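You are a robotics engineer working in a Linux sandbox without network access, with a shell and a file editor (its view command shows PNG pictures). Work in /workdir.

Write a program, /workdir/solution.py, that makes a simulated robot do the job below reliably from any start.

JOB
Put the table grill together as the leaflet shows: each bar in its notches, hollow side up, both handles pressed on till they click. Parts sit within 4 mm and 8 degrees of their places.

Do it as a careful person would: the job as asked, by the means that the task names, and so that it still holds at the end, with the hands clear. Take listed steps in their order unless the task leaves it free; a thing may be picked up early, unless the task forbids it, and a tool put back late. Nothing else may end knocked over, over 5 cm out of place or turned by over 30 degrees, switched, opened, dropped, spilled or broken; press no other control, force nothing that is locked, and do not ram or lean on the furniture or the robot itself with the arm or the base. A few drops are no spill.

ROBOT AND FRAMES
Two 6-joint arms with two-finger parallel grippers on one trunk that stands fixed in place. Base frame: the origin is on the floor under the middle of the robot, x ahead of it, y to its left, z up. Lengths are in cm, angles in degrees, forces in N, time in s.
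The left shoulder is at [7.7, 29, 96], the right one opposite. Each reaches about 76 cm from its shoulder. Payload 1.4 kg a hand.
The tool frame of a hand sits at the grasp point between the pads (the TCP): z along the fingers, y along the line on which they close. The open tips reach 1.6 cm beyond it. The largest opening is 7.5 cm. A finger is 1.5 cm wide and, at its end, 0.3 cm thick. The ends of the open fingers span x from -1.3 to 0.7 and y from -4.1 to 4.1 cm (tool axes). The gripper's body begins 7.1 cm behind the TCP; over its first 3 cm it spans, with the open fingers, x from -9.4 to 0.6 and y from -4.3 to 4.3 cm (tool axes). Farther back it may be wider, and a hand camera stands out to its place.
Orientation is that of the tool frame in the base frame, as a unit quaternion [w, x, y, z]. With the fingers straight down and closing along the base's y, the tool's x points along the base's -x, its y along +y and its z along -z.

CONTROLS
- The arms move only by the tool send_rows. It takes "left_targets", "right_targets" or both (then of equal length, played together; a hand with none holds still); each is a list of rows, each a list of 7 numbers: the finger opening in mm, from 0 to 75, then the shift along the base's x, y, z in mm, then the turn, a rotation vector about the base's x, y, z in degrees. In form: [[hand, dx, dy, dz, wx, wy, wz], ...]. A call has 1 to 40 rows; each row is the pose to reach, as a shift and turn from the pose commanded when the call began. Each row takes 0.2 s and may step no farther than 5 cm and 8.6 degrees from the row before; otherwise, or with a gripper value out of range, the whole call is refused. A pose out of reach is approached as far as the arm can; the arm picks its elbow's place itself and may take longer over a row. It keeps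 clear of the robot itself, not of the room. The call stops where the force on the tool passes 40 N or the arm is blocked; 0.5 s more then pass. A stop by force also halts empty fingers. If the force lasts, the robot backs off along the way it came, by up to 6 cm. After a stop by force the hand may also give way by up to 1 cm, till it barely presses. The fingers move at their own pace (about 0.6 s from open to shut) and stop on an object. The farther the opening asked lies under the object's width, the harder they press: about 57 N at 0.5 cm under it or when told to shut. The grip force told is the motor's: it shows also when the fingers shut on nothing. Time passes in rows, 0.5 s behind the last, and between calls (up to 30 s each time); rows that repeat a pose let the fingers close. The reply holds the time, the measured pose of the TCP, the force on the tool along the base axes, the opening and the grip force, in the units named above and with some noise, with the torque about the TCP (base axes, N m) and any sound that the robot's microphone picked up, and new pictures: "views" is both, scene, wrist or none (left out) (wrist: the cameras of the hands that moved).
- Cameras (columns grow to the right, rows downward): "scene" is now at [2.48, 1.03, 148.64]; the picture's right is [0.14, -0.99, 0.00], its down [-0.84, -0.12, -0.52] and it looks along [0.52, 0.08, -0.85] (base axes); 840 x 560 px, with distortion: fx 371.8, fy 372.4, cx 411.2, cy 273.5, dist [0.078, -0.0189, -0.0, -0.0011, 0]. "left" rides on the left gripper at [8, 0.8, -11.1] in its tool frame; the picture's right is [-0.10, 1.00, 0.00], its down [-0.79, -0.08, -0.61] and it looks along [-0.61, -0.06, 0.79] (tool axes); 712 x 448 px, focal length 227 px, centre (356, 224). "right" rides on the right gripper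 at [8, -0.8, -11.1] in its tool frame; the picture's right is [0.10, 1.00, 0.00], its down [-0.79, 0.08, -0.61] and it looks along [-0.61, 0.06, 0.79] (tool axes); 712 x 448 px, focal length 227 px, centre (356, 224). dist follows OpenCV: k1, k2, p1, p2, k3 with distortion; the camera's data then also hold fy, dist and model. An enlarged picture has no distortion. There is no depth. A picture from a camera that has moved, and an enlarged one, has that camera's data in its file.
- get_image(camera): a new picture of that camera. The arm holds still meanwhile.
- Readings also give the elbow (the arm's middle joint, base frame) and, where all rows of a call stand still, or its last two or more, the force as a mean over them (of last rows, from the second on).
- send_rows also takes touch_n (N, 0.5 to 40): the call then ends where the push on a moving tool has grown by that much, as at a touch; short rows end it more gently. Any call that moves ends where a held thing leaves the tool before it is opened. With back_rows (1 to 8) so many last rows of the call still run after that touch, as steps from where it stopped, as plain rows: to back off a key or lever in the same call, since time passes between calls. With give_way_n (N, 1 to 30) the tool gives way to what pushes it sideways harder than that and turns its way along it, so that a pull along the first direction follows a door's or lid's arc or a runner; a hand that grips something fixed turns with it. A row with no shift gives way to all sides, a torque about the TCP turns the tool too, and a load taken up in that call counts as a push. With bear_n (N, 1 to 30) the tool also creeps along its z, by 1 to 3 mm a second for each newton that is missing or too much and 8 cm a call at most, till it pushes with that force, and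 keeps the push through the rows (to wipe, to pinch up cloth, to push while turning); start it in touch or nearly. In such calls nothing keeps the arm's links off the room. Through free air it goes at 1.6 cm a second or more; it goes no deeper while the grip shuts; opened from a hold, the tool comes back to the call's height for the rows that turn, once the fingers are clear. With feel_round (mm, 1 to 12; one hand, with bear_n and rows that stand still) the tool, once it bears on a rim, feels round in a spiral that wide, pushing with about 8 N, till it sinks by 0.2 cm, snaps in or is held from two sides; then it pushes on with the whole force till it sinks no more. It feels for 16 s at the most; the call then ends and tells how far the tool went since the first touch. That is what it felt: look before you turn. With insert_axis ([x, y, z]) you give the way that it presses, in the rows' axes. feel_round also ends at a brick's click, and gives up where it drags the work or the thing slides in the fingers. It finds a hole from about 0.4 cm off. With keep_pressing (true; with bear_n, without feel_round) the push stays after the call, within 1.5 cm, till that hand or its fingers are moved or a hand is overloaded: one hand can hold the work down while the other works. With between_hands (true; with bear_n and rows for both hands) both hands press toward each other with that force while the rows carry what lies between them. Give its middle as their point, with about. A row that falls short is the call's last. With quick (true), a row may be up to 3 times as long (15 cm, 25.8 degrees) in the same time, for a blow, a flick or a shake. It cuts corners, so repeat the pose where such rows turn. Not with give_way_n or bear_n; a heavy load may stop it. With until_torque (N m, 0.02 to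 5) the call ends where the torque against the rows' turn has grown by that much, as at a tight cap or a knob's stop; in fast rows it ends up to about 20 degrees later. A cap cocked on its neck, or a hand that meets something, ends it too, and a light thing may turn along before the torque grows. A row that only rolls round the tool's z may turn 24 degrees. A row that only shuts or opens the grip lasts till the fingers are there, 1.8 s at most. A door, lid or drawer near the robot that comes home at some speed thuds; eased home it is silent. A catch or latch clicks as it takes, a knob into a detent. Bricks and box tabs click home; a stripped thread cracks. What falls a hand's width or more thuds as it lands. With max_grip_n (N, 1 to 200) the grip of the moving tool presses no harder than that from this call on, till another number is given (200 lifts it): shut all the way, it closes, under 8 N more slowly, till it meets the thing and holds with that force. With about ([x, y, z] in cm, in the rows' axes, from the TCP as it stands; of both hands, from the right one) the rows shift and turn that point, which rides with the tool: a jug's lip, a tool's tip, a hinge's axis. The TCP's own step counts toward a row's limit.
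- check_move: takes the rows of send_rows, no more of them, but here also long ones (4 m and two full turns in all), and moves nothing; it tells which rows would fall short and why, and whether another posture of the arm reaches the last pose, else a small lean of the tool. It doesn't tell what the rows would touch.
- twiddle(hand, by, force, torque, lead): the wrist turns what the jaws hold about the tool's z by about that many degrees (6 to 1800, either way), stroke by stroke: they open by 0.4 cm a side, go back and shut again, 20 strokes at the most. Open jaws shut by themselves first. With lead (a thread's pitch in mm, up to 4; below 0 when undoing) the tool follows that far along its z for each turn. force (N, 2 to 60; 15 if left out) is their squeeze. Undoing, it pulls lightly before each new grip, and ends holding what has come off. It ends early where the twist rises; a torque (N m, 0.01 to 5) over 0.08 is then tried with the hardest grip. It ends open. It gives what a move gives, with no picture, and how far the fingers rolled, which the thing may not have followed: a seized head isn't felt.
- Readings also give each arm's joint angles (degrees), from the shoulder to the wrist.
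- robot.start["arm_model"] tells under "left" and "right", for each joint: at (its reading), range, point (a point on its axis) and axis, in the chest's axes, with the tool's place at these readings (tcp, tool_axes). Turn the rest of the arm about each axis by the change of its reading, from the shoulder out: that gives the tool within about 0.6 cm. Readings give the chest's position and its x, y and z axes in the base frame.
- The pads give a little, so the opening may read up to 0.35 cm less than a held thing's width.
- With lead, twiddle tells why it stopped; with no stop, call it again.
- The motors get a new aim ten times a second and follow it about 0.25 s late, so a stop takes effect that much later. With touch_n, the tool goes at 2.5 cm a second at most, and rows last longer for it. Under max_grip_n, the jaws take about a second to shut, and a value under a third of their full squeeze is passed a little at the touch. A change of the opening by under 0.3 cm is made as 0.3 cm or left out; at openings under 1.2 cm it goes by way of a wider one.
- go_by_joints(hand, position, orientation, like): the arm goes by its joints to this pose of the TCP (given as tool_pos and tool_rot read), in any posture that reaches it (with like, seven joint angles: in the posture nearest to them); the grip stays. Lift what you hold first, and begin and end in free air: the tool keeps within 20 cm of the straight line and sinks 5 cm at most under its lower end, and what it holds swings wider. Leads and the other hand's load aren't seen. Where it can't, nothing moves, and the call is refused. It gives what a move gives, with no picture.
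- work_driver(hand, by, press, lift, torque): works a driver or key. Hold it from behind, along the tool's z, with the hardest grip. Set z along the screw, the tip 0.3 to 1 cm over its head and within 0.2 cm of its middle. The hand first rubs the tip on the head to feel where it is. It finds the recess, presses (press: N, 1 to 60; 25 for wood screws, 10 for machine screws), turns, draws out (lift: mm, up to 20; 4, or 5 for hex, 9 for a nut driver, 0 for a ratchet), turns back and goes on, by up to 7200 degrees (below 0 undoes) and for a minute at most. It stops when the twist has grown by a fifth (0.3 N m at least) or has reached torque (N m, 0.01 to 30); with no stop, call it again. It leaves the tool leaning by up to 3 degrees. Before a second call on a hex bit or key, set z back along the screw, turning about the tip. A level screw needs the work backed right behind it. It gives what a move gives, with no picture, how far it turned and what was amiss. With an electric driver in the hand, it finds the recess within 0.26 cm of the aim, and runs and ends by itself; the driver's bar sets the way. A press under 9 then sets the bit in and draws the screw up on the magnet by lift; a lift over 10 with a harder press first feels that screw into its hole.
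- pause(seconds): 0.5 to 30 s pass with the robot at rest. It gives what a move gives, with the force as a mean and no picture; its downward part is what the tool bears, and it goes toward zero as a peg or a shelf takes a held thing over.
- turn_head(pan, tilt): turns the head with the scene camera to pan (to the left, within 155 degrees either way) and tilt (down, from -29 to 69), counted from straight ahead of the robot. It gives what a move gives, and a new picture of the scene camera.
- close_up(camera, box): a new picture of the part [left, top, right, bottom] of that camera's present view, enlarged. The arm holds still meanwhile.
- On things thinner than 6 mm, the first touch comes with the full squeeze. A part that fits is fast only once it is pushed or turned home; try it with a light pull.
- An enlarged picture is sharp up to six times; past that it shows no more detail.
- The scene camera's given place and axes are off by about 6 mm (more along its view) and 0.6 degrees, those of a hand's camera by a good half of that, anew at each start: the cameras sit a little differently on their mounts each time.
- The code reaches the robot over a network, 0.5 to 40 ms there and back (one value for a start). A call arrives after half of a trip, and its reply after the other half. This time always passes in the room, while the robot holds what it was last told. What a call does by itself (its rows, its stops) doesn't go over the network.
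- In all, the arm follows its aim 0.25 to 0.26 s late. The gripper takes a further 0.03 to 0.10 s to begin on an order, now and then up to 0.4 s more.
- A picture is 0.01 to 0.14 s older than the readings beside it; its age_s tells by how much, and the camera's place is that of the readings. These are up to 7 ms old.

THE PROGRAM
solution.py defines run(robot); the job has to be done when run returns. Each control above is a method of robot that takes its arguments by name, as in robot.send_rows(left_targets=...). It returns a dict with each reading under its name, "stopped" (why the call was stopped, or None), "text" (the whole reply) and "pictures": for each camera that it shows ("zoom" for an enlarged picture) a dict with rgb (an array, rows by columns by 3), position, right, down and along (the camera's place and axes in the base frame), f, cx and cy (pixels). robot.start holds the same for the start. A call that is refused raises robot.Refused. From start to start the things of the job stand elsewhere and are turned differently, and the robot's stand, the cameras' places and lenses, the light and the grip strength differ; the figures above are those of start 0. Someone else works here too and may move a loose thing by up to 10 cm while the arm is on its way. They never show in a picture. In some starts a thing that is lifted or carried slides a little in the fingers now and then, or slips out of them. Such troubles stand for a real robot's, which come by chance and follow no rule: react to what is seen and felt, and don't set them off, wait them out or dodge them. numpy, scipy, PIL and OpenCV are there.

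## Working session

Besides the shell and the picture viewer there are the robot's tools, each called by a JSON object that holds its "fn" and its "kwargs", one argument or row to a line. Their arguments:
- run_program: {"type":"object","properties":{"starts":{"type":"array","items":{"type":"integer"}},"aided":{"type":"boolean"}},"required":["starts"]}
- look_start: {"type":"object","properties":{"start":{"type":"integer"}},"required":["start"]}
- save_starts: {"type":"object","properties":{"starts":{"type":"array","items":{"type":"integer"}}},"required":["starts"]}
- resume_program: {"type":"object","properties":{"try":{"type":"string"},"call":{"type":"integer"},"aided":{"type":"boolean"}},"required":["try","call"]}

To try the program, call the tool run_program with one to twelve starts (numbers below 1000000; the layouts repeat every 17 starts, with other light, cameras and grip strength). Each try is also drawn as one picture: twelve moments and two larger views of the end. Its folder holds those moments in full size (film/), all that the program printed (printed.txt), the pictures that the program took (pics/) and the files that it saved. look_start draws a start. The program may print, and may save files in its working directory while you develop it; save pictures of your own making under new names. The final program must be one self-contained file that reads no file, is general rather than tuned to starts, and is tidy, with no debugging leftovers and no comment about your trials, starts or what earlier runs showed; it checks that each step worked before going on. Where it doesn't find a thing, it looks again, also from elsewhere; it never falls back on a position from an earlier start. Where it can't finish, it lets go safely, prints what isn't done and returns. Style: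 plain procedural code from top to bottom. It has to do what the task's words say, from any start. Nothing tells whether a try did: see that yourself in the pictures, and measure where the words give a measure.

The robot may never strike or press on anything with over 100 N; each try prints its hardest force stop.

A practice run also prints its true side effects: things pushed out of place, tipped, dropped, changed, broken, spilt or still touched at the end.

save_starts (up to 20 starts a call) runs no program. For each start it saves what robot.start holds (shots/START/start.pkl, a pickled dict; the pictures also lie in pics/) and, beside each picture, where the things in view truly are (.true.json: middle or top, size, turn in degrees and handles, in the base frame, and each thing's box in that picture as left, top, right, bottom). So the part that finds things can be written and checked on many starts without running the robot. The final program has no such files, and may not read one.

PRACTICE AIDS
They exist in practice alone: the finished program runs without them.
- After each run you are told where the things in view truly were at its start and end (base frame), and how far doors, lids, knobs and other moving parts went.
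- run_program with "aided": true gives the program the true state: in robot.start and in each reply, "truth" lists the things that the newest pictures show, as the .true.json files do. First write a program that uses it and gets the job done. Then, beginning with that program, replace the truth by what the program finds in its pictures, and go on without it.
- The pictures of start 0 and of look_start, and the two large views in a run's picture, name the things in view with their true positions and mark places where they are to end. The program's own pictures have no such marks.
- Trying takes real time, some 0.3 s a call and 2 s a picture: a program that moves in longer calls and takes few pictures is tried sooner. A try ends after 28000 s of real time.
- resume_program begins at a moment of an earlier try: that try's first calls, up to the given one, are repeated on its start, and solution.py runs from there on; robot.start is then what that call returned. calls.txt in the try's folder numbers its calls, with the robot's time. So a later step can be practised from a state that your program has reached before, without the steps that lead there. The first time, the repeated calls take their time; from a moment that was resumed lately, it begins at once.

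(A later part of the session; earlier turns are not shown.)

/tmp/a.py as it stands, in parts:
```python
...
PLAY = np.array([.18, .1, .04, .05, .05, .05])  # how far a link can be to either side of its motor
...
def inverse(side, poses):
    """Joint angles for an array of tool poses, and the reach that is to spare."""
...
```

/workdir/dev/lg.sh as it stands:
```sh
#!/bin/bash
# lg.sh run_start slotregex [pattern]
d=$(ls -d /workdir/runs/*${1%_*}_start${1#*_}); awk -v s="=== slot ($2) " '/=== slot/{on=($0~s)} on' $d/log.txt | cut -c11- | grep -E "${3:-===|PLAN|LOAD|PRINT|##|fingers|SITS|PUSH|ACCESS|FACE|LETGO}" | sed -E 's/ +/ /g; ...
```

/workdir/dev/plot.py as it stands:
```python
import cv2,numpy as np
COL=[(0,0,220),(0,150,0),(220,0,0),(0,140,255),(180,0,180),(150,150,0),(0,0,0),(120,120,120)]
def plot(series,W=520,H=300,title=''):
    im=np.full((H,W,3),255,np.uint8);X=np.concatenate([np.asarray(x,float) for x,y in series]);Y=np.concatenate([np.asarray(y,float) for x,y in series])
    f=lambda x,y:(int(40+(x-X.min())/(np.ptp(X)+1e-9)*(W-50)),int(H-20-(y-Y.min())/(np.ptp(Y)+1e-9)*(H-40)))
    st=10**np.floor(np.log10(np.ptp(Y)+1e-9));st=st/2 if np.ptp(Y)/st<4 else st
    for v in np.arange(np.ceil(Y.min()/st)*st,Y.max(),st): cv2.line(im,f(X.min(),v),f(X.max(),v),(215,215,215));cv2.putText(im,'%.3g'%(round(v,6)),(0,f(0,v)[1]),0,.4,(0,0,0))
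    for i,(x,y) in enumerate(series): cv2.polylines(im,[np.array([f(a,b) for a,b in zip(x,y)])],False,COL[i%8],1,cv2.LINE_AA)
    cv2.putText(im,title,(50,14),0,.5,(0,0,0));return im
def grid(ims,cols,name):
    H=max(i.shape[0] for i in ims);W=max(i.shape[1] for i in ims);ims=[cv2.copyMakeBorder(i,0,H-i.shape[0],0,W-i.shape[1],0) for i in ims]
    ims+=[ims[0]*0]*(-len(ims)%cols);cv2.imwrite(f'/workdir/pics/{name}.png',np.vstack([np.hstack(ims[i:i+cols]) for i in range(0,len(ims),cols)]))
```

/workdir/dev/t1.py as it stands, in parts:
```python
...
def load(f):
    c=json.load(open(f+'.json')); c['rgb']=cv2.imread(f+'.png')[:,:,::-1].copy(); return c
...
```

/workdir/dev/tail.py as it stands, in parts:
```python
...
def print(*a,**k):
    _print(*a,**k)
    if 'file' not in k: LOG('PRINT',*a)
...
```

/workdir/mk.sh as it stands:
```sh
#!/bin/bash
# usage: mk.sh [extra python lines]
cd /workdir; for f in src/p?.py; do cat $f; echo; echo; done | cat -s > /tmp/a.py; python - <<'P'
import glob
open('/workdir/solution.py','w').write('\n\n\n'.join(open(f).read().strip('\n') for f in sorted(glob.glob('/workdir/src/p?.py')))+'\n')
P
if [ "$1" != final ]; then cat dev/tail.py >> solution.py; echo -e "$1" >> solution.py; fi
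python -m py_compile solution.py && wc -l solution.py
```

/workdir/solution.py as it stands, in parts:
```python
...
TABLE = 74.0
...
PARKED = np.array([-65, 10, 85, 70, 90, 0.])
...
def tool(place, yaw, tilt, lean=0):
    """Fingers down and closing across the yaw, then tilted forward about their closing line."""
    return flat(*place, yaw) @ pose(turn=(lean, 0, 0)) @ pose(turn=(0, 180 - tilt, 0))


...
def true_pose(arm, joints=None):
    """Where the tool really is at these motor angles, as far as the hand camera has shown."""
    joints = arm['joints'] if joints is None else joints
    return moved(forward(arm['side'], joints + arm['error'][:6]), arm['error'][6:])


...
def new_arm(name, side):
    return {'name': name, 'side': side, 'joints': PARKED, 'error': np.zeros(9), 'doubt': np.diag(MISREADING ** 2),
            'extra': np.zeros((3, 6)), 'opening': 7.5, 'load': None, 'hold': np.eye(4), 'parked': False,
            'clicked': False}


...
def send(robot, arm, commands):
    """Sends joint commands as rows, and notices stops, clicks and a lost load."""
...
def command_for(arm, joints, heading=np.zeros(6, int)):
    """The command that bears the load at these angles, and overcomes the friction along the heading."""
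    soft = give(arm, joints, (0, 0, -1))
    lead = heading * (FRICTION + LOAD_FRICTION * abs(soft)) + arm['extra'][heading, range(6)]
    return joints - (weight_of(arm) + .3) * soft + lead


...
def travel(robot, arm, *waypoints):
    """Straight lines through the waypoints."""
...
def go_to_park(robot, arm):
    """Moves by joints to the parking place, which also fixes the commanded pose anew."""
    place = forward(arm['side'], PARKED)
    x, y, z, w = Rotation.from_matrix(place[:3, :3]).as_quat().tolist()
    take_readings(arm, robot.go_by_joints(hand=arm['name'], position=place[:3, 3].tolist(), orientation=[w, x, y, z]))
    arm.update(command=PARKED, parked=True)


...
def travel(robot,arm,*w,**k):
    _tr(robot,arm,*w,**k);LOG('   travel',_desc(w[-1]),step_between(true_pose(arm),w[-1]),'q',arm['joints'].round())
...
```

```bash
cd /workdir; for s in 2 6 9 1; do dev/lg.sh 014_$s '10|11' 'LOAD|PUSH|PRINT|##' | head -24 | cut -c1-110; echo; done
```

```text
 LOAD 545 est [-20.06 -1.92 3.91] est-true [-0.04 -0.01 -0.19] yaw 11/-30 tilt 90/89 slid 0.1 1
 PUSH 1 [39.82 -5.91 75.61] [-0. 0. 0.] 
 LOAD 570 est [-26.95 -11.35 3.27] est-true [-0.09 -0.02 -0.43] yaw 30/42 tilt 86/88 slid 0.3 2
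 LOAD 574 est [-0.09 -14.24 12.66] est-true [0.01 0.02 0.06] yaw -40/34 tilt 3/3 slid 0.0 0
 LOAD 576 est [0.24 -14.32 12.56] est-true [0.04 0.04 0.06] yaw -38/36 tilt 1/1 slid 0.0 0
 PUSH 1.5 [66.18 -9.96 84.45] [0.01 0. 0.02] 
 PUSH 17 [66.19 -9.96 84.48] [0.05 -0.27 -0.58] 
 ## 581 None heard: snap
 PUSH 23 [66.25 -10.23 83.89] [0.06 -0.14 -0.33] clicked
 LOAD 603 est [-27.67 30.32 3.52] est-true [0.51 0.07 -0.38] yaw 2/-42 tilt 83/88 slid 0.1 5
 LOAD 607 est [-0.39 14.63 12.93] est-true [0.11 -0.11 0.03] yaw 41/43 tilt 5/6 slid 0.1 4
 LOAD 609 est [0.03 14.36 11.99] est-true [0.13 -0.08 -0.01] yaw 38/40 tilt 0/1 slid 0.0 0
 PUSH 1.5 [66.94 18.73 84.39] [0.01 0. 0. ] 
 PUSH 17 [66.95 18.73 84.39] [0.14 0.28 -0.46] 
 ## 613 None heard: snap
 PUSH 23 [67.08 19.01 83.93] [-0.07 0.07 -0.35] clicked

 LOAD 454 est [-18.05 -3.37 4.39] est-true [-0.18 -0.1 0.09] yaw -45/14 tilt 89/89 slid 0.1 1
 LOAD 459 est [-0.09 -14.8 13.06] est-true [-0.03 -0.01 0.16] yaw -21/-19 tilt 2/1 slid 0.0 0
 LOAD 461 est [0.03 -13.78 12.3 ] est-true [-0.05 -0.09 0.1 ] yaw -19/-18 tilt 1/1 slid 0.0 0
 PUSH 1.5 [60.84 -23.25 84.42] [0.07 -0.02 0. ] 
 PUSH 17 [60.92 -23.26 84.43] [0.01 -0.09 -0.46] 
 ## 467 None heard: snap
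 PUSH 23 [60.93 -23.35 83.96] [0.03 -0.06 -0.34] clicked
 LOAD 488 est [-18.61 23.01 3.54] est-true [-0.16 -0.16 -0.26] yaw 12/2 tilt 89/89 slid 0.1 2
 LOAD 492 est [-0.22 15.02 12.86] est-true [0. 0.09 0.06] yaw 30/24 tilt 1/1 slid 0.0 0
 LOAD 494 est [-0.2 13.77 12.21] est-true [-0.03 0.04 0.01] yaw 30/25 tilt 1/0 slid 0.0 0
 PUSH 1.5 [60.2 5.14 85.46] [-0.02 -0.03 0.04] 
 LOAD 501 est [0.55 14.87 12.88] est-true [-0.01 0.07 -0.02] yaw 31/26 tilt 2/2 slid 0.0 0
 PUSH 1.5 [60.2 5.01 85.69] [0.02 -0.02 0.07] 
 LOAD 507 est [-0.05 13.78 12.32] est-true [0.02 0.05 0.02] yaw 30/25 tilt 1/0 slid 0.0 0
 PUSH 1.5 [60.25 5.05 85.69] [-0.03 -0.02 0.01] 
 PUSH 1 [41.24 13.76 75.52] [-0. -0. 0.] 
PRINT the handle does not go down into its place
 LOAD 535 est [-18.63 25.11 4.18] est-true [-0.63 0.36 0.28] yaw 9/-8 tilt 88/89 slid 0.2 1
 LOAD 539 est [0.31 14.32 12.02] est-true [-0.04 0.1 0.02] yaw 29/-4 tilt 1/1 slid 0.0 0
 LOAD 542 est [0.05 14.16 12.12] est-true [0.01 0.04 0.02] yaw 28/-6 tilt 1/1 slid 0.0 0
 PUSH 1.5 [60.05 5.17 84.24] [0.01 -0. 0.02] 
 PUSH 17 [60.07 5.17 84.26] [0.18 0.21 -0.41] 
 ## 547 None heard: snap
 PUSH 23 [60.24 5.38 83.85] [-0.05 0.08 -0.34] clicked

 LOAD 437 est [-18.91 7.23 4.33] est-true [-0.56 -0.07 0.23] yaw -6/38 tilt 93/88 slid 0.3 5
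 PUSH 1 [39.92 -9.09 76.15] [0. -0. 0.] 
 LOAD 462 est [-17.81 -13.37 3.85] est-true [0.04 -0.07 -0.15] yaw 24/37 tilt 88/88 slid 0.4 1
 LOAD 466 est [-0.03 -14.64 13.12] est-true [0.12 0.06 0.02] yaw -30/-30 tilt 1/1 slid 0.0 0
 LOAD 468 est [0.16 -14.34 12.39] est-true [0.11 0.06 0.09] yaw -29/-29 tilt 1/1 slid 0.0 0
 PUSH 1.5 [58.02 -10.52 84.46] [0.02 0. 0.03] 
 PUSH 17 [58.04 -10.51 84.5 ] [0.17 -0.28 -0.53] 
 ## 472 None heard: snap
 PUSH 23 [58.21 -10.8 83.96] [0.01 -0.05 -0.3 ] clicked
 LOAD 493 est [-16.02 15.3 3.94] est-true [-0.17 0.1 -0.06] yaw 7/25 tilt 88/88 slid 0.1 1
 PUSH 1 [33.68 24.15 75.46] [-0. 0. 0.] 
 LOAD 518 est [-25.19 20.61 3.91] est-true [-0.04 0.01 -0.09] yaw -21/-23 tilt 88/89 slid 0.1 1
 LOAD 522 est [-0.07 14.67 12.66] est-true [0.08 0.07 -0.04] yaw 40/6 tilt 1/2 slid 0.0 0
 LOAD 524 est [0.21 14.4 12.47] est-true [0.06 0.1 -0.03] yaw 39/5 tilt 1/1 slid 0.0 0
 PUSH 1.5 [58.09 18.23 84.21] [-0. -0. 0.] 
 PUSH 17 [58.08 18.23 84.21] [0.05 0.26 -0.34] 
 ## 528 None heard: snap
 PUSH 23 [58.13 18.49 83.87] [0. 0.13 -0.33] clicked

 LOAD 429 est [-18.19 4. 3.94] est-true [0.03 -0.05 -0.06] yaw 39/-7 tilt 88/87 slid 0.1 1
 PUSH 1 [39.97 -5.97 75.64] [-0.02 -0.02 0. ] 
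 LOAD 454 est [-19.04 -15.56 3.87] est-true [-0.13 0.07 -0.03] yaw 28/33 tilt 85/88 slid 0.3 4
 LOAD 458 est [-0.12 -14.77 12.82] est-true [-0.06 -0.07 -0.08] yaw -30/40 tilt 1/4 slid 0.0 0
 LOAD 460 est [0.02 -14.39 12.1 ] est-true [-0.03 -0.09 0. ] yaw -29/41 tilt 1/2 slid 0.0 0
 PUSH 1.5 [58.86 -3.71 84.11] [0.01 -0.01 -0. ] 
 PUSH 17 [58.87 -3.72 84.1 ] [0.09 -0.19 -0.25] 
 ## 465 None heard: snap
 PUSH 23 [58.95 -3.92 83.86] [-0.08 -0.15 -0.48] clicked
 ## 485 stopped in row 7 (left hand): the held thing left the tool; the commanded pose is now the measured one
PRINT the handle slipped out of the fingers
PRINT the fingers missed the handle
PRINT the fingers missed the handle
PRINT the fingers missed the handle
PRINT the fingers missed the handle
PRINT the fingers missed the handle
PRINT the fingers missed the handle
PRINT not done: the handle of step 12 is not in its place
```

```bash
cd /workdir; awk '/LOAD 492/{on=1} /LOAD 535/{on=0} on' runs/014_start6/log.txt | cut -c11-230 | sed -E 's/ +/ /g; s/\[ /[/g' | head -42
```

```text
 LOAD 492 est [-0.22 15.02 12.86] est-true [0. 0.09 0.06] yaw 30/24 tilt 1/1 slid 0.0 0
 glide [0.41 -0.72 -0.36] left [0.1 -0.04 0.3 ] want [1.05 1.4 0. -3.67 2.27 0.46] short [0.09 -0.32 0. 0. 0.3 -0.21]
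 v494 fit grill 12 0.75 1136 [0.15 0.52 -0.01 -0.01 0.01 0.45]
 locate [-0.24 -0.57 0.01 0.01 -0.01 -0.45] err [-0.8 1.27 -0.91 0.09 -2.19 0.16 -0.37 0.08 0.32]
 v494 fit handle 1 0.78 108 [-0.03 0.03 -0.01 -0.19 0.22 0.72]
 v494 match handle 0.79
 LOAD 494 est [-0.2 13.77 12.21] est-true [-0.03 0.04 0.01] yaw 30/25 tilt 1/0 slid 0.0 0
 glide [0.28 0.55 -0. ] left [-0.07 -0.2 0.01] want [-0.56 0. 0. 0. 0. -0.58] short [0.23 0. -0.02 0. 0.04 -0.19]
 glide [-0.06 -0.19 0. ] left [-0.01 -0.01 0.05] want [0. 0.59 0. -1.72 -0.73 0.79] short [0. -0.05 0.01 -0.01 0.01 0.3 ]
 glide [-0.52 0.13 -2.64] left [-0.56 0.19 -1.95] want [0. 2.67 0. 0. 0. 0. ] short [0. 1.19 0. 2.43 0.25 0. ]
 PUSH 1.5 [60.2 5.14 85.46] [-0.02 -0.03 0.04] 
 glide [-0.04 0.09 0.61] left [-0.31 0.04 -0.9 ] want [0. -1.48 0. 2.61 0.36 0. ] short [0. 0.48 0.01 1.31 -0.15 0. ]
 glide [-0.25 0.04 -0.5 ] left [-0.06 0.01 -0.11] want [0. 0. 0. 1.55 0. 0.47] short [0. 0. 0. 0.35 -0.02 0.08]
 v501 fit grill 12 0.77 1111 [-0.23 -0.51 -0.22 0.09 0.1 -0.52]
 locate [0.32 0.57 0.24 -0.09 -0.1 0.52] err [-1.05 1.13 -1.01 0.09 -1.94 0.34 -0.27 0.4 0.37]
 v501 fit handle 1 0.80 107 [-0.03 0.02 -0.01 -0.37 0.33 0.84]
 v501 match handle 0.78
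 LOAD 501 est [0.55 14.87 12.88] est-true [-0.01 0.07 -0.02] yaw 31/26 tilt 2/2 slid 0.0 0
 glide [-0.37 -0.6 -0.41] left [0.01 0.02 -0.03] want [0.78 0. 0. 1.2 0.45 -0.71] short [-0.03 0.03 0. -0. -0.02 -0.02]
 glide [-0.58 0.15 -2.98] left [-0.57 0.28 -2.18] want [0. 3.01 0. 0. 0. 0. ] short [0. 1.32 0.17 2.3 0.59 0. ]
 PUSH 1.5 [60.2 5.01 85.69] [0.02 -0.02 0.07] 
 glide [-0.06 0.19 0.33] left [-0.15 0.04 -0.34] want [0. -1.4 0. 3.2 0.71 -0.29] short [-0.03 0.13 0. 0.7 -0.17 -0.09]
 glide [-0.08 0.01 -0.15] left [-0.03 0.01 -0.05] want [0. 0. 0. 0.48 0. 0.15] short [0. 0. 0.03 0.09 -0.02 -0.04]
 v507 fit grill 12 0.76 1126 [0.14 0.44 0.01 -0.06 0.01 0.47]
 locate [-0.24 -0.49 -0.02 0.06 -0.01 -0.47] err [-0.83 1.14 -1. 0.21 -2.17 0.16 -0.35 0.14 0.39]
 v507 fit handle 1 0.78 105 [-0.02 -0. 0.02 -0.68 0.12 0.85]
 v507 match handle 0.77
 LOAD 507 est [-0.05 13.78 12.32] est-true [0.02 0.05 0.02] yaw 30/25 tilt 1/0 slid 0.0 0
 glide [0.17 0.52 0.02] left [0.01 0.03 -0.01] want [-0.62 0. 0. 0. -0.43 0. ] short [-0.04 0.01 0. -0.01 -0.01 -0. ]
 glide [-0.56 0.14 -2.83] left [-0.63 0.23 -2.18] want [0. 2.86 0. 0. 0. 0. ] short [0. 1.3 0. 2.78 0.29 -0.1 ]
 PUSH 1.5 [60.25 5.05 85.69] [-0.03 -0.02 0.01] 
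 travel (41.4 13.7 78.2 y-9 t-10 l-1) [0.27 -0.08 -0.12 -0.17 -0.31 -0.29] q [23. 56. 70. 64. 89. 12.]
 glide [0.27 -0.09 -1.92] left [0.05 -0.02 -0.08] want [0. 2.35 0. -2.68 0. -0.33] short [0. 0.11 -0.07 -0.12 0.03 0.07]
 glide [-0.55 0.22 -1.07] left [-0.17 0.09 -0.36] want [0. 1.64 0. 0. 0. 0. ] short [0. 0.55 -0.02 0. 0.08 0.01]
 PUSH 1 [41.24 13.76 75.52] [-0. -0. 0.] 
 LETGO handle [41.24 13.76 75.52]
 fingers 4.4 4.39 0.1
 glide [-0.01 0. 2.5 ] left [0.51 -0.21 0.22] want [0. -3.23 0. 2.76 0. 0. ] short [0. -0.57 -0.01 -0.92 -0.02 0. ]
PRINT the handle does not go down into its place
 travel (20.1 60.8 101.7 y65 t15 l-2) [0.21 0.14 0.18 0.44 -0.49 -0.01] q [-65. 10. 85. 70. 90. -0.]
 v524 fit grill 12 0.80 4190 [0.03 -0.03 -0.42 -0.33 0.32 0. ]
 v524 fit grill 12 0.18 3485 [-1.27 -0.6 -2.63 1.65 -1.24 -0.22]
```

```bash
cd /workdir/dev; cat a8.py | head -40; cat > b1.py <<'E'
import pickle,glob,sys,numpy as np
sys.path.insert(0,'/workdir/dev')
src=''.join(open(f).read()+'\n' for f in sorted(glob.glob('/workdir/src/p?.py')))
exec(src)
np.set_printoptions(precision=2,suppress=True,linewidth=200)
for d in sorted(glob.glob('/workdir/runs/01[0-4]_start*')):
    try: D=pickle.load(open(d+'/D.pkl','rb'))
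    except Exception as e: continue
    for name,side in (('left',1),('right',-1)):
        rows=[];prev=None;last=None;near=True
        for e in D:
            if e['arm']!=name: continue
            if e['t']=='drv':
                last=e
                if np.abs(e['path']-e['q0']).max()>12: near=False
            elif last is not None:
                q=inverse(side,e['pose'])[0]
                cur=(e['pose'],last['m'],last['q'])
                if prev is not None and near:
                    # true change vs change of motors
                    dq=q-inverse(side,prev[0])[0]; dm=last['m']-prev[1]
                    ds=((last['m']-last['q'])-(prev[1]-prev[2]))/PLAY
                    rows.append(np.r_[dq-dm,ds,dm])
                prev=cur;near=True
        R=np.array(rows)
        if len(R)<8: continue
        out=[]
        for j in range(6):
            k=abs(R[:,6+j])>1.2
            if k.sum()>1:
                v=-R[k,j]/R[k,6+j];out.append('%5.2f±%.2f(%d)'%(v.mean(),v.std(),k.sum()))
            else: out.append('    -    ')
        print(d[-11:],name[0],*out,'same-side sd',np.array([R[abs(R[:,6+j])<.5,j].std() for j in range(6)]))
E
python b1.py
```

```text
exec(open('/workdir/dev/t1.py').read().split("if __name__")[0])
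for f in('p4',):exec(open(f'/workdir/src/{f}.py').read())
np.set_printoptions(precision=2,suppress=True,linewidth=200)
arm=new_arm('right',-1)
for q,Fs in(([15.8, 39.8, 107.5, -26.4, 67.2, -10.1],(8,10)),([2.3, 76.8, 46.8, 50.6, 24.8, 101.8],(16,18))):
    q=np.array(q)
    for F in Fs: g=give(arm,q,(0,0,-F));s=step_between(true_pose(arm,q),true_pose(arm,q+g));print(F,g,s,norm(s[:3]),norm(s[3:]))Traceback (most recent call last):
  File "/workdir/dev/b1.py", line 18, in <module>
    cur=(e['pose'],last['m'],last['q'])
                   ~~~~^^^^^
KeyError: 'm'
```

```bash
cd /workdir/dev; sed -i "s/01\[0-4\]_start/01[1-4]_start/" b1.py; python b1.py 2>&1 | tail -22 || true; sed -i "s/01\[1-4\]_start/01[2-4]_start/" b1.py; python b1.py | tail -14
```

```text
/011_start0 l -0.14±0.08(3)  0.05±0.12(7)  0.08±0.14(4)  0.02±0.04(2)  0.07±0.10(8)  0.02±0.04(8) same-side sd [0.07 0.09 0.36 0.26 0.18 0.09]
/011_start0 r -0.14±0.09(4)  0.08±0.13(7) -0.17±0.26(6) -0.01±0.18(7)  0.04±0.04(7)  0.02±0.05(6) same-side sd [0.07 0.25 0.35 0.16 0.21 0.13]
/011_start1 l -0.20±0.07(5)  0.05±0.07(31)  0.03±0.13(4)  0.02±0.14(11) -0.01±0.06(24)  0.01±0.04(34) same-side sd [0.07 0.14 0.24 0.26 0.15 0.11]
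/011_start1 r -0.08±0.01(2)  0.04±0.05(8)  0.04±0.06(5)  0.00±0.06(6)  0.02±0.02(5)  0.01±0.03(9) same-side sd [0.06 0.07 0.09 0.1  0.11 0.04]
011_start11 l -0.16±0.06(11)  0.07±0.11(14) -0.03±0.25(8)  0.12±0.18(7)  0.05±0.09(13) -0.03±0.05(12) same-side sd [0.06 0.11 0.38 0.43 0.16 0.08]
011_start11 r     -      0.16±0.47(8)  0.05±0.62(5) -0.01±0.40(5) -0.05±0.11(9)  0.01±0.07(5) same-side sd [0.07 0.06 1.4  0.92 0.1  0.11]
/011_start9 l -0.12±0.03(7)  0.13±0.11(17)  0.01±0.16(9) -0.00±0.23(13)  0.03±0.05(12)  0.03±0.03(13) same-side sd [0.05 0.3  0.6  0.31 0.07 0.07]
/011_start9 r     -     -0.01±0.08(6)     -      0.01±0.09(8)  0.02±0.08(9)  0.01±0.07(13) same-side sd [0.09 0.24 0.42 0.36 0.16 0.21]
/014_start1 l -0.18±0.07(23)  0.01±0.08(19)  0.08±0.10(20)  0.04±0.10(21) -0.03±0.08(29) -0.02±0.06(25) same-side sd [0.17 0.19 0.2  0.39 0.08 0.14]
/014_start1 r -0.13±0.01(2)  0.06±0.04(4) -0.08±0.09(5) -0.05±0.06(4) -0.04±0.06(4)  0.00±0.04(5) same-side sd [0.03 0.09 0.06 0.25 0.09 0.06]
/014_start2 l -0.10±0.06(22)  0.17±0.21(21) -0.36±0.89(20) -0.09±0.36(20) -0.04±0.10(22)  0.03±0.08(23) same-side sd [0.07 0.63 0.61 1.13 0.16 0.32]
/014_start2 r -0.08±0.07(7)  0.23±0.36(8) -0.07±0.25(7) -0.13±0.29(9) -0.04±0.21(13)  0.04±0.12(10) same-side sd [0.22 0.14 0.63 0.46 0.45 0.29]
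/014_start6 l -0.16±0.05(14) -0.02±0.29(10) -0.29±0.49(14)  0.07±0.32(11)  0.00±0.17(11) -0.02±0.06(10) same-side sd [0.15 0.17 0.39 0.38 0.15 0.14]
/014_start6 r -0.10±0.09(11)  0.07±0.09(15) -0.21±0.27(12) -0.03±0.22(14)  0.01±0.08(14)  0.01±0.05(18) same-side sd [0.06 0.26 0.37 0.42 0.1  0.07]
/014_start9 l -0.13±0.04(21)  0.04±0.12(16) -0.26±0.21(20) -0.00±0.16(18)  0.02±0.04(19) -0.00±0.05(22) same-side sd [0.08 0.33 0.61 0.39 0.09 0.11]
/014_start9 r -0.10±0.08(8) -0.02±0.14(6) -0.15±0.07(4) -0.06±0.16(6) -0.00±0.07(8) -0.00±0.08(5) same-side sd [0.02 0.14 0.24 0.34 0.04 0.16]
/014_start1 l -0.18±0.07(23)  0.01±0.08(19)  0.08±0.10(20)  0.04±0.10(21) -0.03±0.08(29) -0.02±0.06(25) same-side sd [0.17 0.19 0.2  0.39 0.08 0.14]
/014_start1 r -0.13±0.01(2)  0.06±0.04(4) -0.08±0.09(5) -0.05±0.06(4) -0.04±0.06(4)  0.00±0.04(5) same-side sd [0.03 0.09 0.06 0.25 0.09 0.06]
/014_start2 l -0.10±0.06(22)  0.17±0.21(21) -0.36±0.89(20) -0.09±0.36(20) -0.04±0.10(22)  0.03±0.08(23) same-side sd [0.07 0.63 0.61 1.13 0.16 0.32]
/014_start2 r -0.08±0.07(7)  0.23±0.36(8) -0.07±0.25(7) -0.13±0.29(9) -0.04±0.21(13)  0.04±0.12(10) same-side sd [0.22 0.14 0.63 0.46 0.45 0.29]
/014_start6 l -0.16±0.05(14) -0.02±0.29(10) -0.29±0.49(14)  0.07±0.32(11)  0.00±0.17(11) -0.02±0.06(10) same-side sd [0.15 0.17 0.39 0.38 0.15 0.14]
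/014_start6 r -0.10±0.09(11)  0.07±0.09(15) -0.21±0.27(12) -0.03±0.22(14)  0.01±0.08(14)  0.01±0.05(18) same-side sd [0.06 0.26 0.37 0.42 0.1  0.07]
/014_start9 l -0.13±0.04(21)  0.04±0.12(16) -0.26±0.21(20) -0.00±0.16(18)  0.02±0.04(19) -0.00±0.05(22) same-side sd [0.08 0.33 0.61 0.39 0.09 0.11]
/014_start9 r -0.10±0.08(8) -0.02±0.14(6) -0.15±0.07(4) -0.06±0.16(6) -0.00±0.07(8) -0.00±0.08(5) same-side sd [0.02 0.14 0.24 0.34 0.04 0.16]
```

```bash
cd /workdir/dev; cat > b2.py <<'E'
import pickle,glob,sys,numpy as np
from plot import plot,grid
src=''.join(open(f).read()+'\n' for f in sorted(glob.glob('/workdir/src/p?.py')))
exec(src)
np.set_printoptions(precision=2,suppress=True,linewidth=200)
rows=[]
for d in sorted(glob.glob('/workdir/runs/01[1-4]_start*')):
    try: D=pickle.load(open(d+'/D.pkl','rb'))
    except Exception as e: continue
    for name,side in (('left',1),('right',-1)):
        prev=None;last=None;near=True;E=[e for e in D if e['arm']==name];mv=np.zeros(6);sp=np.zeros(6);m=None
        for i,e in enumerate(E):
            if e['t']=='drv':
                last=e
                if np.abs(e['path']-e['q0']).max()>12: near=False
                dm=e['path'][-1]-e['path'][max(0,len(e['path'])-5)]
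                mv=np.where(abs(dm)>.02,dm,mv)
            elif last is not None and i+1<len(E) and E[i+1]['t']=='drv' and e['n']-last['n']==1:
                q=inverse(side,e['pose'])[0]
                cur=np.array([q-last['m'],(last['m']-last['q'])/PLAY,E[i+1]['c0']-last['m'],mv,last['m'],np.full(6,len(last['path']))])
                if prev is not None and near: rows.append([prev,cur])
                prev=cur;near=True
R=np.array(rows);print(R.shape)
pickle.dump(R,open('b2.pkl','wb'))
d=R[:,1]-R[:,0]
for j in range(6):
    y=d[:,0,j];k=abs(y)<1
    for nm,X in (('s',d[:,1:2,j]),('c',d[:,2:3,j]),('s,c',d[:,1:3,j]),('s,c,m',d[:,[1,2,4],j])):
        b=np.linalg.lstsq(X[k],y[k],rcond=None)[0];print(j+1,nm,b.round(3),'%.3f'%(y[k]-X[k]@b).std(),'of %.3f'%y[k].std(),end=' | ')
    print()
j=0
k=np.where(abs(d[:,1,0])>.5)[0]
for i in k[:40]: print('%.2f'%d[i,0,0],'s',R[i,:,1,0],'c',R[i,:,2,0],'mv',R[i,:,3,0],'n',R[i,:,5,0])
E
python b2.py
```

```text
(441, 2, 6, 6)
1 s [0.12] 0.118 of 0.169 | 1 c [-0.02] 0.167 of 0.169 | 1 s,c [ 0.12 -0.01] 0.118 of 0.169 | 1 s,c,m [ 0.1  -0.01  0.03] 0.116 of 0.169 | 
2 s [-0.06] 0.247 of 0.257 | 2 c [-0.05] 0.252 of 0.257 | 2 s,c [-0.06 -0.02] 0.246 of 0.257 | 2 s,c,m [-0.06 -0.03  0.01] 0.245 of 0.257 | 
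3 s [0.05] 0.318 of 0.323 | 3 c [-0.01] 0.322 of 0.323 | 3 s,c [ 0.05 -0.01] 0.318 of 0.323 | 3 s,c,m [ 0.02 -0.01  0.03] 0.313 of 0.323 | 
4 s [0.01] 0.338 of 0.338 | 4 c [0.] 0.338 of 0.338 | 4 s,c [0.01 0.  ] 0.338 of 0.338 | 4 s,c,m [ 0.01  0.   -0.  ] 0.338 of 0.338 | 
5 s [-0.] 0.152 of 0.152 | 5 c [-0.] 0.152 of 0.152 | 5 s,c [-0. -0.] 0.152 of 0.152 | 5 s,c,m [-0.01 -0.    0.01] 0.152 of 0.152 | 
6 s [-0.01] 0.134 of 0.134 | 6 c [0.] 0.134 of 0.134 | 6 s,c [-0.01 -0.  ] 0.134 of 0.134 | 6 s,c,m [-0.01 -0.    0.  ] 0.134 of 0.134 | 
0.18 s [1.  0.4] c [-0.24 -0.07] mv [-9.17 -9.17] n [3. 4.]
-0.35 s [ 1.   -0.38] c [-0.24  0.07] mv [ 1.8  -0.39] n [21.  1.]
-0.07 s [-0.7  0. ] c [ 0.13 -0.  ] mv [-0.39 -0.39] n [1. 3.]
-0.16 s [ 1. -1.] c [-0.25  0.04] mv [ 0.29 -0.25] n [32.  2.]
-0.03 s [-0.86 -0.04] c [0.15 0.01] mv [-0.05 -0.05] n [1. 2.]
-0.17 s [ 1. -1.] c [-0.22  0.12] mv [-7.81 -0.23] n [38.  4.]
-0.09 s [-1.   -0.26] c [0.12 0.05] mv [-0.23 -0.23] n [4. 4.]
-0.16 s [ 0.3 -1. ] c [-0.05  0.39] mv [-10.47  -0.4 ] n [24.  1.]
0.09 s [-1.    0.33] c [ 0.39 -0.06] mv [-0.4 -0.4] n [1. 4.]
-0.39 s [ 0.5  -0.77] c [-0.09  0.14] mv [-7.08 -0.19] n [37.  1.]
0.18 s [-1.  1.] c [ 0.24 -0.1 ] mv [-0.19  0.17] n [38.  1.]
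0.34 s [-1.    0.54] c [ 0.54 -0.1 ] mv [-3.74  0.34] n [9. 1.]
-0.14 s [ 1.   -0.75] c [-0.14  0.14] mv [ 0.67 -0.31] n [28.  1.]
0.16 s [-0.72  0.1 ] c [ 0.13 -0.02] mv [-0.31 -0.31] n [1. 3.]
-0.09 s [ 0.1  -0.95] c [-0.02  0.17] mv [-0.31 -0.5 ] n [3. 1.]
0.30 s [-0.76 -0.15] c [ 0.14 -3.35] mv [-0.5 -0.5] n [1. 3.]
0.29 s [-1.    0.72] c [ 0.28 -0.13] mv [-8.19  0.24] n [34.  1.]
-0.35 s [ 0.72 -0.52] c [-0.13  0.09] mv [0.24 0.24] n [1. 1.]
0.29 s [-0.52  0.71] c [ 0.09 -0.13] mv [0.24 0.24] n [1. 1.]
-0.17 s [ 1. -1.] c [-0.36  0.23] mv [-7.22 -0.41] n [29.  4.]
0.13 s [-1.    0.81] c [ 0.23 -0.15] mv [-0.41 -0.41] n [4. 4.]
-0.07 s [0.8 0.2] c [-0.14 -0.04] mv [-0.41 -0.41] n [1. 1.]
-0.23 s [ 1.   -0.86] c [-0.2   0.16] mv [ 1.87 -0.33] n [20.  1.]
0.15 s [-0.86  1.  ] c [ 0.16 -0.18] mv [-0.33 -0.33] n [1. 1.]
-0.21 s [ 1.  -0.7] c [-0.18  0.13] mv [-0.33 -0.33] n [1. 1.]
0.06 s [-0.7  -0.03] c [0.13 0.01] mv [-0.33 -0.33] n [1. 3.]
0.41 s [-1.    0.58] c [ 0.5 -0.1] mv [-3.4   0.52] n [8. 1.]
-0.22 s [ 0.58 -0.81] c [-0.1   0.15] mv [0.52 0.52] n [1. 1.]
0.19 s [-0.81  0.89] c [ 0.15 -0.16] mv [0.52 0.52] n [1. 1.]
-0.32 s [ 0.9  -0.74] c [-0.16  0.13] mv [0.52 0.52] n [3. 1.]
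0.32 s [-0.74  0.79] c [ 0.13 -0.14] mv [0.52 0.52] n [1. 1.]
-0.31 s [ 0.79 -0.63] c [-0.14  0.11] mv [0.52 0.52] n [1. 1.]
-0.28 s [ 0.39 -0.68] c [0.01 0.12] mv [ 0.31 -0.22] n [33.  1.]
-0.02 s [-0.96 -0.1 ] c [0.17 0.02] mv [-0.22 -0.22] n [1. 3.]
-0.28 s [ 0.48 -1.  ] c [-0.09  0.08] mv [-4.02 -0.37] n [19.  4.]
0.14 s [-1.    0.56] c [ 0.08 -0.1 ] mv [-0.37 -0.37] n [4. 4.]
0.07 s [1.   0.46] c [-0.18 -0.08] mv [-8.66 -8.66] n [33.  1.]
0.07 s [1.   0.32] c [-0.14 -0.06] mv [1.59 1.59] n [22.  1.]
0.10 s [1.   0.27] c [-0.19 -0.05] mv [1.59 1.59] n [1. 3.]
-0.32 s [ 1. -1.] c [-0.25  0.09] mv [ 0.3  -0.31] n [32.  2.]
```

```bash
cd /workdir/dev; cat > b3.py <<'E'
import pickle,glob,sys,numpy as np
src=''.join(open(f).read()+'\n' for f in sorted(glob.glob('/workdir/src/p?.py')))
exec(src)
np.set_printoptions(precision=2,suppress=True,linewidth=200)
for pat in ('008','009','010','011','014'):
  rows=[]
  for d in sorted(glob.glob('/workdir/runs/%s_start*'%pat)):
    try: D=pickle.load(open(d+'/D.pkl','rb'))
    except Exception as e: continue
    for name,side in (('left',1),('right',-1)):
        prev=None;last=None;near=True;E=[e for e in D if e['arm']==name];s=np.zeros(6);m0=None
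        for i,e in enumerate(E):
            if e['t']=='drv':
                last=e;m=e.get('m',e['q'])
                if np.abs(e['path']-e['q0']).max()>12: near=False
                P=np.vstack([e['q0'],e['path']])
                for a,b in zip(P,P[1:]): s=np.where(abs(b-a)>.01,np.sign(b-a),s)
            elif last is not None and i+1<len(E) and E[i+1]['t']=='drv' and e['n']-last['n']==1 and 'c0' in E[i+1]:
                q=inverse(side,e['pose'])[0]
                cur=np.array([q-m,s,E[i+1]['c0']-m,m,np.full(6,last.get('load') is not None)])
                if prev is not None and near and prev[4,0]==cur[4,0]: rows.append([prev,cur])
                prev=cur;near=True
  R=np.array(rows)
  if not len(R): continue
  print(pat,R.shape,'mean c*s',(R[:,1,1,0]*R[:,1,2,0]).mean().round(2))
  d=R[:,1]-R[:,0];j=0;y=d[:,0,j];k=abs(y)<1
  for c0 in (.05,.1,.2,.4):
    t=np.tanh(R[:,1,2,j]/c0)-np.tanh(R[:,0,2,j]/c0)
    for nm,X in (('s',d[:,1:2,j]),('t',t[:,None]),('s,t',np.c_[d[:,1,j],t])):
        b=np.linalg.lstsq(X[k],y[k],rcond=None)[0];print(c0,nm,b.round(3),'%.3f'%(y[k]-X[k]@b).std(),'of %.3f'%y[k].std(),end=' | ')
    print()
E
python b3.py
```

```text
010 (157, 2, 5, 6) mean c*s 0.26
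0.05 s [-0.17] 0.078 of 0.157 | 0.05 t [-0.16] 0.087 of 0.157 | 0.05 s,t [-0.17  0.  ] 0.078 of 0.157 | 
0.1 s [-0.17] 0.078 of 0.157 | 0.1 t [-0.17] 0.086 of 0.157 | 0.1 s,t [-0.18  0.02] 0.078 of 0.157 | 
0.2 s [-0.17] 0.078 of 0.157 | 0.2 t [-0.18] 0.088 of 0.157 | 0.2 s,t [-0.2   0.04] 0.078 of 0.157 | 
0.4 s [-0.17] 0.078 of 0.157 | 0.4 t [-0.26] 0.090 of 0.157 | 0.4 s,t [-0.2   0.05] 0.078 of 0.157 | 
011 (183, 2, 5, 6) mean c*s -0.08
0.05 s [0.12] 0.073 of 0.119 | 0.05 t [-0.1] 0.087 of 0.119 | 0.05 s,t [ 0.12 -0.01] 0.073 of 0.119 | 
0.1 s [0.12] 0.073 of 0.119 | 0.1 t [-0.1] 0.090 of 0.119 | 0.1 s,t [0.13 0.01] 0.073 of 0.119 | 
0.2 s [0.12] 0.073 of 0.119 | 0.2 t [-0.14] 0.092 of 0.119 | 0.2 s,t [0.13 0.02] 0.073 of 0.119 | 
0.4 s [0.12] 0.073 of 0.119 | 0.4 t [-0.22] 0.092 of 0.119 | 0.4 s,t [0.13 0.01] 0.073 of 0.119 | 
014 (140, 2, 5, 6) mean c*s -0.14
0.05 s [0.12] 0.109 of 0.180 | 0.05 t [-0.12] 0.108 of 0.180 | 0.05 s,t [ 0.06 -0.06] 0.106 of 0.180 | 
0.1 s [0.12] 0.109 of 0.180 | 0.1 t [-0.14] 0.106 of 0.180 | 0.1 s,t [ 0.05 -0.08] 0.104 of 0.180 | 
0.2 s [0.12] 0.109 of 0.180 | 0.2 t [-0.18] 0.104 of 0.180 | 0.2 s,t [ 0.05 -0.11] 0.102 of 0.180 | 
0.4 s [0.12] 0.109 of 0.180 | 0.4 t [-0.29] 0.106 of 0.180 | 0.4 s,t [ 0.06 -0.17] 0.101 of 0.180 | 
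```

```bash
cd /workdir; cat > dev/x_play.py <<'E'

def run(robot):
    import pickle
    out=[]
    for name,side in (('left',1),('right',-1)):
        arm=new_arm(name,side);go_to_park(robot,arm)
        travel(robot,arm,tool((50,12*side,TABLE+20),-10*side,30))
        base=command_for(arm,arm['joints'])
        for j in ((0,4,5,1,2,3) if side==1 else (0,)):
            amp=(1.3,3,2.4,2.4,1.8,1.8)[j]
            seq=np.r_[1,np.linspace(1,-1,21 if j==0 else 13),np.linspace(-1,1,21 if j==0 else 13)[1:]]*amp
            ref=None
            for c in seq:
                cmd=base+np.eye(6)[j]*c
                send(robot,arm,[cmd]*2)
                m=arm['motors'].copy();sh=(0,0)
                if j==0 and side==1:
                    g=np.float32(robot.get_image(camera=name)['pictures'][name]['rgb'][20:200,100:612].mean(2))
                    if ref is None: ref=g
                    w=np.eye(2,3,dtype=np.float32);w[:,2]=cv2.phaseCorrelate(ref,g)[0]
                    w=cv2.findTransformECC(ref,g,w,cv2.MOTION_AFFINE)[1];sh=w@(256,90,1)-(256,90)
                out.append((side,j,c,m[j]-base[j],*sh))
            send(robot,arm,[base]*2)
        travel(robot,arm,true_pose(arm,PARKED))
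    pickle.dump(out,open('play.pkl','wb'))
E
./mk.sh final; cat dev/x_play.py >> solution.py
```

```text
1314 solution.py
```

{"fn": "run_program", "kwargs": {
  "starts": [6]
}}

```text
start 6: the program ran to its end; ended at 231 s after 273 calls; force stops 0; side effects: none; picture: runs/015_start6/film.png
truly, at the start (base frame, cm): table grill middle [58.3, 0.2, 79.2], turned -93.0 degrees; ash pan middle [63.7, 27.8, 75.1], turned -91.0 degrees; coal grate middle [78.3, -31.7, 75.1], turned 117.0 degrees; grease cup middle [60.5, -27.8, 75.8], turned 170.0 degrees; grease gutter middle [36.0, 1.9, 74.8], turned -89.0 degrees; grill bar middle [46.5, 19.5, 75.0], turned -90.0 degrees; grill bar middle [46.3, 24.5, 75.0], turned -89.0 degrees; grill bar middle [53.4, 40.8, 75.0], turned 80.0 degrees; grill bar middle [47.7, -19.9, 75.0], turned -96.0 degrees; grill bar middle [46.5, -24.5, 75.0], turned -90.0 degrees; grill bar middle [42.5, -36.6, 75.0], turned -124.0 degrees; wooden handle middle [42.5, -13.3, 75.5], turned 52.0 degrees; wooden handle middle [41.7, 13.5, 75.5], turned 169.0 degrees; long mixer tube middle [45.0, -47.0, 77.7], turned -90.0 degrees
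truly, at the end (base frame, cm): table grill middle [58.3, 0.2, 79.2], turned -93.0 degrees; ash pan middle [63.7, 27.8, 75.1], turned -91.0 degrees; coal grate middle [78.3, -31.7, 75.1], turned 117.0 degrees; grease cup middle [60.5, -27.8, 75.8], turned 170.0 degrees; grease gutter middle [36.0, 1.9, 74.8], turned -89.0 degrees; grill bar middle [46.5, 19.5, 75.0], turned -90.0 degrees; grill bar middle [46.3, 24.5, 75.0], turned -89.0 degrees; grill bar middle [53.4, 40.8, 75.0], turned 80.0 degrees; grill bar middle [47.7, -19.9, 75.0], turned -96.0 degrees; grill bar middle [46.5, -24.5, 75.0], turned -90.0 degrees; grill bar middle [42.5, -36.6, 75.0], turned -124.0 degrees; wooden handle middle [42.5, -13.3, 75.5], turned 52.0 degrees; wooden handle middle [41.7, 13.5, 75.5], turned 169.0 degrees; short mixer tube middle [43.0, -55.0, 76.5], turned -90.0 degrees; brass jet middle [43.0, -63.0, 75.1], turned -90.0 degrees; brass jet middle [43.0, -69.0, 75.1], turned -90.0 degrees
```

```bash
cd /workdir/dev; cat plot.py | head -30; python - <<'E'
import pickle,numpy as np
np.set_printoptions(precision=2,suppress=True,linewidth=220)
O=np.array(pickle.load(open('/workdir/runs/015_start6/play.pkl','rb')))
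k=(O[:,0]==1)&(O[:,1]==0)
for r in O[k]: print('%.2f %.2f px %.2f'%(r[2],r[3],r[4]),end=' | ')
print()
for side,j in ((-1,0),(1,1),(1,2),(1,3),(1,4),(1,5)):
    k=(O[:,0]==side)&(O[:,1]==j);print(side,j+1);print(O[k,2]);print(O[k,3])
E
```

```text
import cv2,numpy as np
COL=[(0,0,220),(0,150,0),(220,0,0),(0,140,255),(180,0,180),(150,150,0),(0,0,0),(120,120,120)]
def plot(series,W=520,H=300,title=''):
    im=np.full((H,W,3),255,np.uint8);X=np.concatenate([np.asarray(x,float) for x,y in series]);Y=np.concatenate([np.asarray(y,float) for x,y in series])
    f=lambda x,y:(int(40+(x-X.min())/(np.ptp(X)+1e-9)*(W-50)),int(H-20-(y-Y.min())/(np.ptp(Y)+1e-9)*(H-40)))
    st=10**np.floor(np.log10(np.ptp(Y)+1e-9));st=st/2 if np.ptp(Y)/st<4 else st
    for v in np.arange(np.ceil(Y.min()/st)*st,Y.max(),st): cv2.line(im,f(X.min(),v),f(X.max(),v),(215,215,215));cv2.putText(im,'%.3g'%(round(v,6)),(0,f(0,v)[1]),0,.4,(0,0,0))
    for i,(x,y) in enumerate(series): cv2.polylines(im,[np.array([f(a,b) for a,b in zip(x,y)])],False,COL[i%8],1,cv2.LINE_AA)
    cv2.putText(im,title,(50,14),0,.5,(0,0,0));return im
def grid(ims,cols,name):
    H=max(i.shape[0] for i in ims);W=max(i.shape[1] for i in ims);ims=[cv2.copyMakeBorder(i,0,H-i.shape[0],0,W-i.shape[1],0) for i in ims]
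    ims+=[ims[0]*0]*(-len(ims)%cols);cv2.imwrite(f'/workdir/pics/{name}.png',np.vstack([np.hstack(ims[i:i+cols]) for i in range(0,len(ims),cols)]))
1.30 0.85 px -0.00 | 1.30 0.87 px 0.08 | 1.17 0.86 px 0.15 | 1.04 0.84 px 0.20 | 0.91 0.84 px 0.23 | 0.78 0.80 px 0.25 | 0.65 0.71 px 0.25 | 0.52 0.58 px 0.24 | 0.39 0.54 px 0.20 | 0.26 0.52 px 0.15 | 0.13 0.50 px 0.08 | 0.00 0.48 px 0.00 | -0.13 0.47 px -0.10 | -0.26 0.30 px -1.84 | -0.39 0.10 px -3.46 | -0.52 -0.08 px -5.10 | -0.65 -0.10 px -5.23 | -0.78 -0.27 px -6.82 | -0.91 -0.45 px -8.61 | -1.04 -0.47 px -8.72 | -1.17 -0.65 px -10.44 | -1.30 -0.83 px -12.14 | -1.17 -0.79 px -12.22 | -1.04 -0.77 px -12.27 | -0.91 -0.69 px -12.30 | -0.78 -0.65 px -12.31 | -0.65 -0.65 px -12.31 | -0.52 -0.63 px -12.31 | -0.39 -0.50 px -12.28 | -0.26 -0.48 px -12.23 | -0.13 -0.49 px -12.15 | 0.00 -0.40 px -11.45 | 0.13 -0.31 px -10.58 | 0.26 -0.18 px -9.65 | 0.39 0.01 px -7.77 | 0.52 0.11 px -7.04 | 0.65 0.13 px -6.66 | 0.78 0.30 px -4.83 | 0.91 0.51 px -3.21 | 1.04 0.58 px -2.71 | 1.17 0.80 px -0.59 | 1.30 0.88 px 0.09 | 
-1 1
[ 1.3   1.3   1.17  1.04  0.91  0.78  0.65  0.52  0.39  0.26  0.13  0.   -0.13 -0.26 -0.39 -0.52 -0.65 -0.78 -0.91 -1.04 -1.17 -1.3  -1.17 -1.04 -0.91 -0.78 -0.65 -0.52 -0.39 -0.26 -0.13  0.    0.13  0.26  0.39  0.52
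  0.65  0.78  0.91  1.04  1.17  1.3 ]
[ 0.98  0.98  1.    0.99  0.93  0.92  0.83  0.72  0.67  0.65  0.63  0.48  0.44  0.27  0.14 -0.12 -0.22 -0.26 -0.36 -0.56 -0.64 -0.74 -0.76 -0.76 -0.71 -0.57 -0.53 -0.49 -0.45 -0.43 -0.38 -0.37 -0.19 -0.01  0.17  0.18
  0.35  0.44  0.52  0.69  0.87  1.05]
1 2
[ 3.   3.   2.5  2.   1.5  1.   0.5  0.  -0.5 -1.  -1.5 -2.  -2.5 -3.  -2.5 -2.  -1.5 -1.  -0.5  0.   0.5  1.   1.5  2.   2.5  3. ]
[ 1.97  1.97  1.97  1.94  1.9   1.87  1.83  1.74  0.87  0.19  0.11 -0.58 -1.41 -1.45 -1.44 -1.41 -1.41 -1.38 -1.38 -1.32 -0.68 -0.19  0.29  0.83  1.37  1.92]
1 3
[ 2.4  2.4  2.   1.6  1.2  0.8  0.4  0.  -0.4 -0.8 -1.2 -1.6 -2.  -2.4 -2.  -1.6 -1.2 -0.8 -0.4  0.   0.4  0.8  1.2  1.6  2.   2.4]
[ 1.41  1.42  1.42  1.43  1.41  1.42  1.07  0.67  0.57  0.21 -0.5  -1.18 -1.2  -1.8  -1.79 -1.75 -1.32 -1.31 -0.95 -0.53 -0.51  0.39  0.77  1.27  1.28  1.58]
1 4
[ 2.4  2.4  2.   1.6  1.2  0.8  0.4  0.  -0.4 -0.8 -1.2 -1.6 -2.  -2.4 -2.  -1.6 -1.2 -0.8 -0.4  0.   0.4  0.8  1.2  1.6  2.   2.4]
[ 1.58  1.66  1.67  1.69  1.67  1.64  1.67  0.78  0.6   0.06  0.05 -0.61 -0.72 -1.5  -1.66 -1.66 -1.64 -1.63 -1.47 -0.63 -0.44 -0.2  -0.17  0.5   1.29  1.6 ]
1 5
[ 1.8  1.8  1.5  1.2  0.9  0.6  0.3  0.  -0.3 -0.6 -0.9 -1.2 -1.5 -1.8 -1.5 -1.2 -0.9 -0.6 -0.3  0.   0.3  0.6  0.9  1.2  1.5  1.8]
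[ 1.21  1.32  1.31  1.32  1.13  1.13  0.63  0.62  0.03 -0.07 -0.08 -0.6  -0.66 -1.38 -1.39 -1.38 -1.28 -1.19 -1.18 -0.68 -0.68 -0.07 -0.06  0.72  0.83  0.83]
1 6
[ 1.8  1.8  1.5  1.2  0.9  0.6  0.3  0.  -0.3 -0.6 -0.9 -1.2 -1.5 -1.8 -1.5 -1.2 -0.9 -0.6 -0.3  0.   0.3  0.6  0.9  1.2  1.5  1.8]
[ 1.25  1.35  1.35  1.35  1.26  1.16  1.16  0.55  0.55 -0.05 -0.14 -0.65 -0.75 -0.75 -0.75 -0.75 -0.74 -0.75 -0.64 -0.64 -0.15 -0.15  0.45  0.35  0.96  0.95]
```

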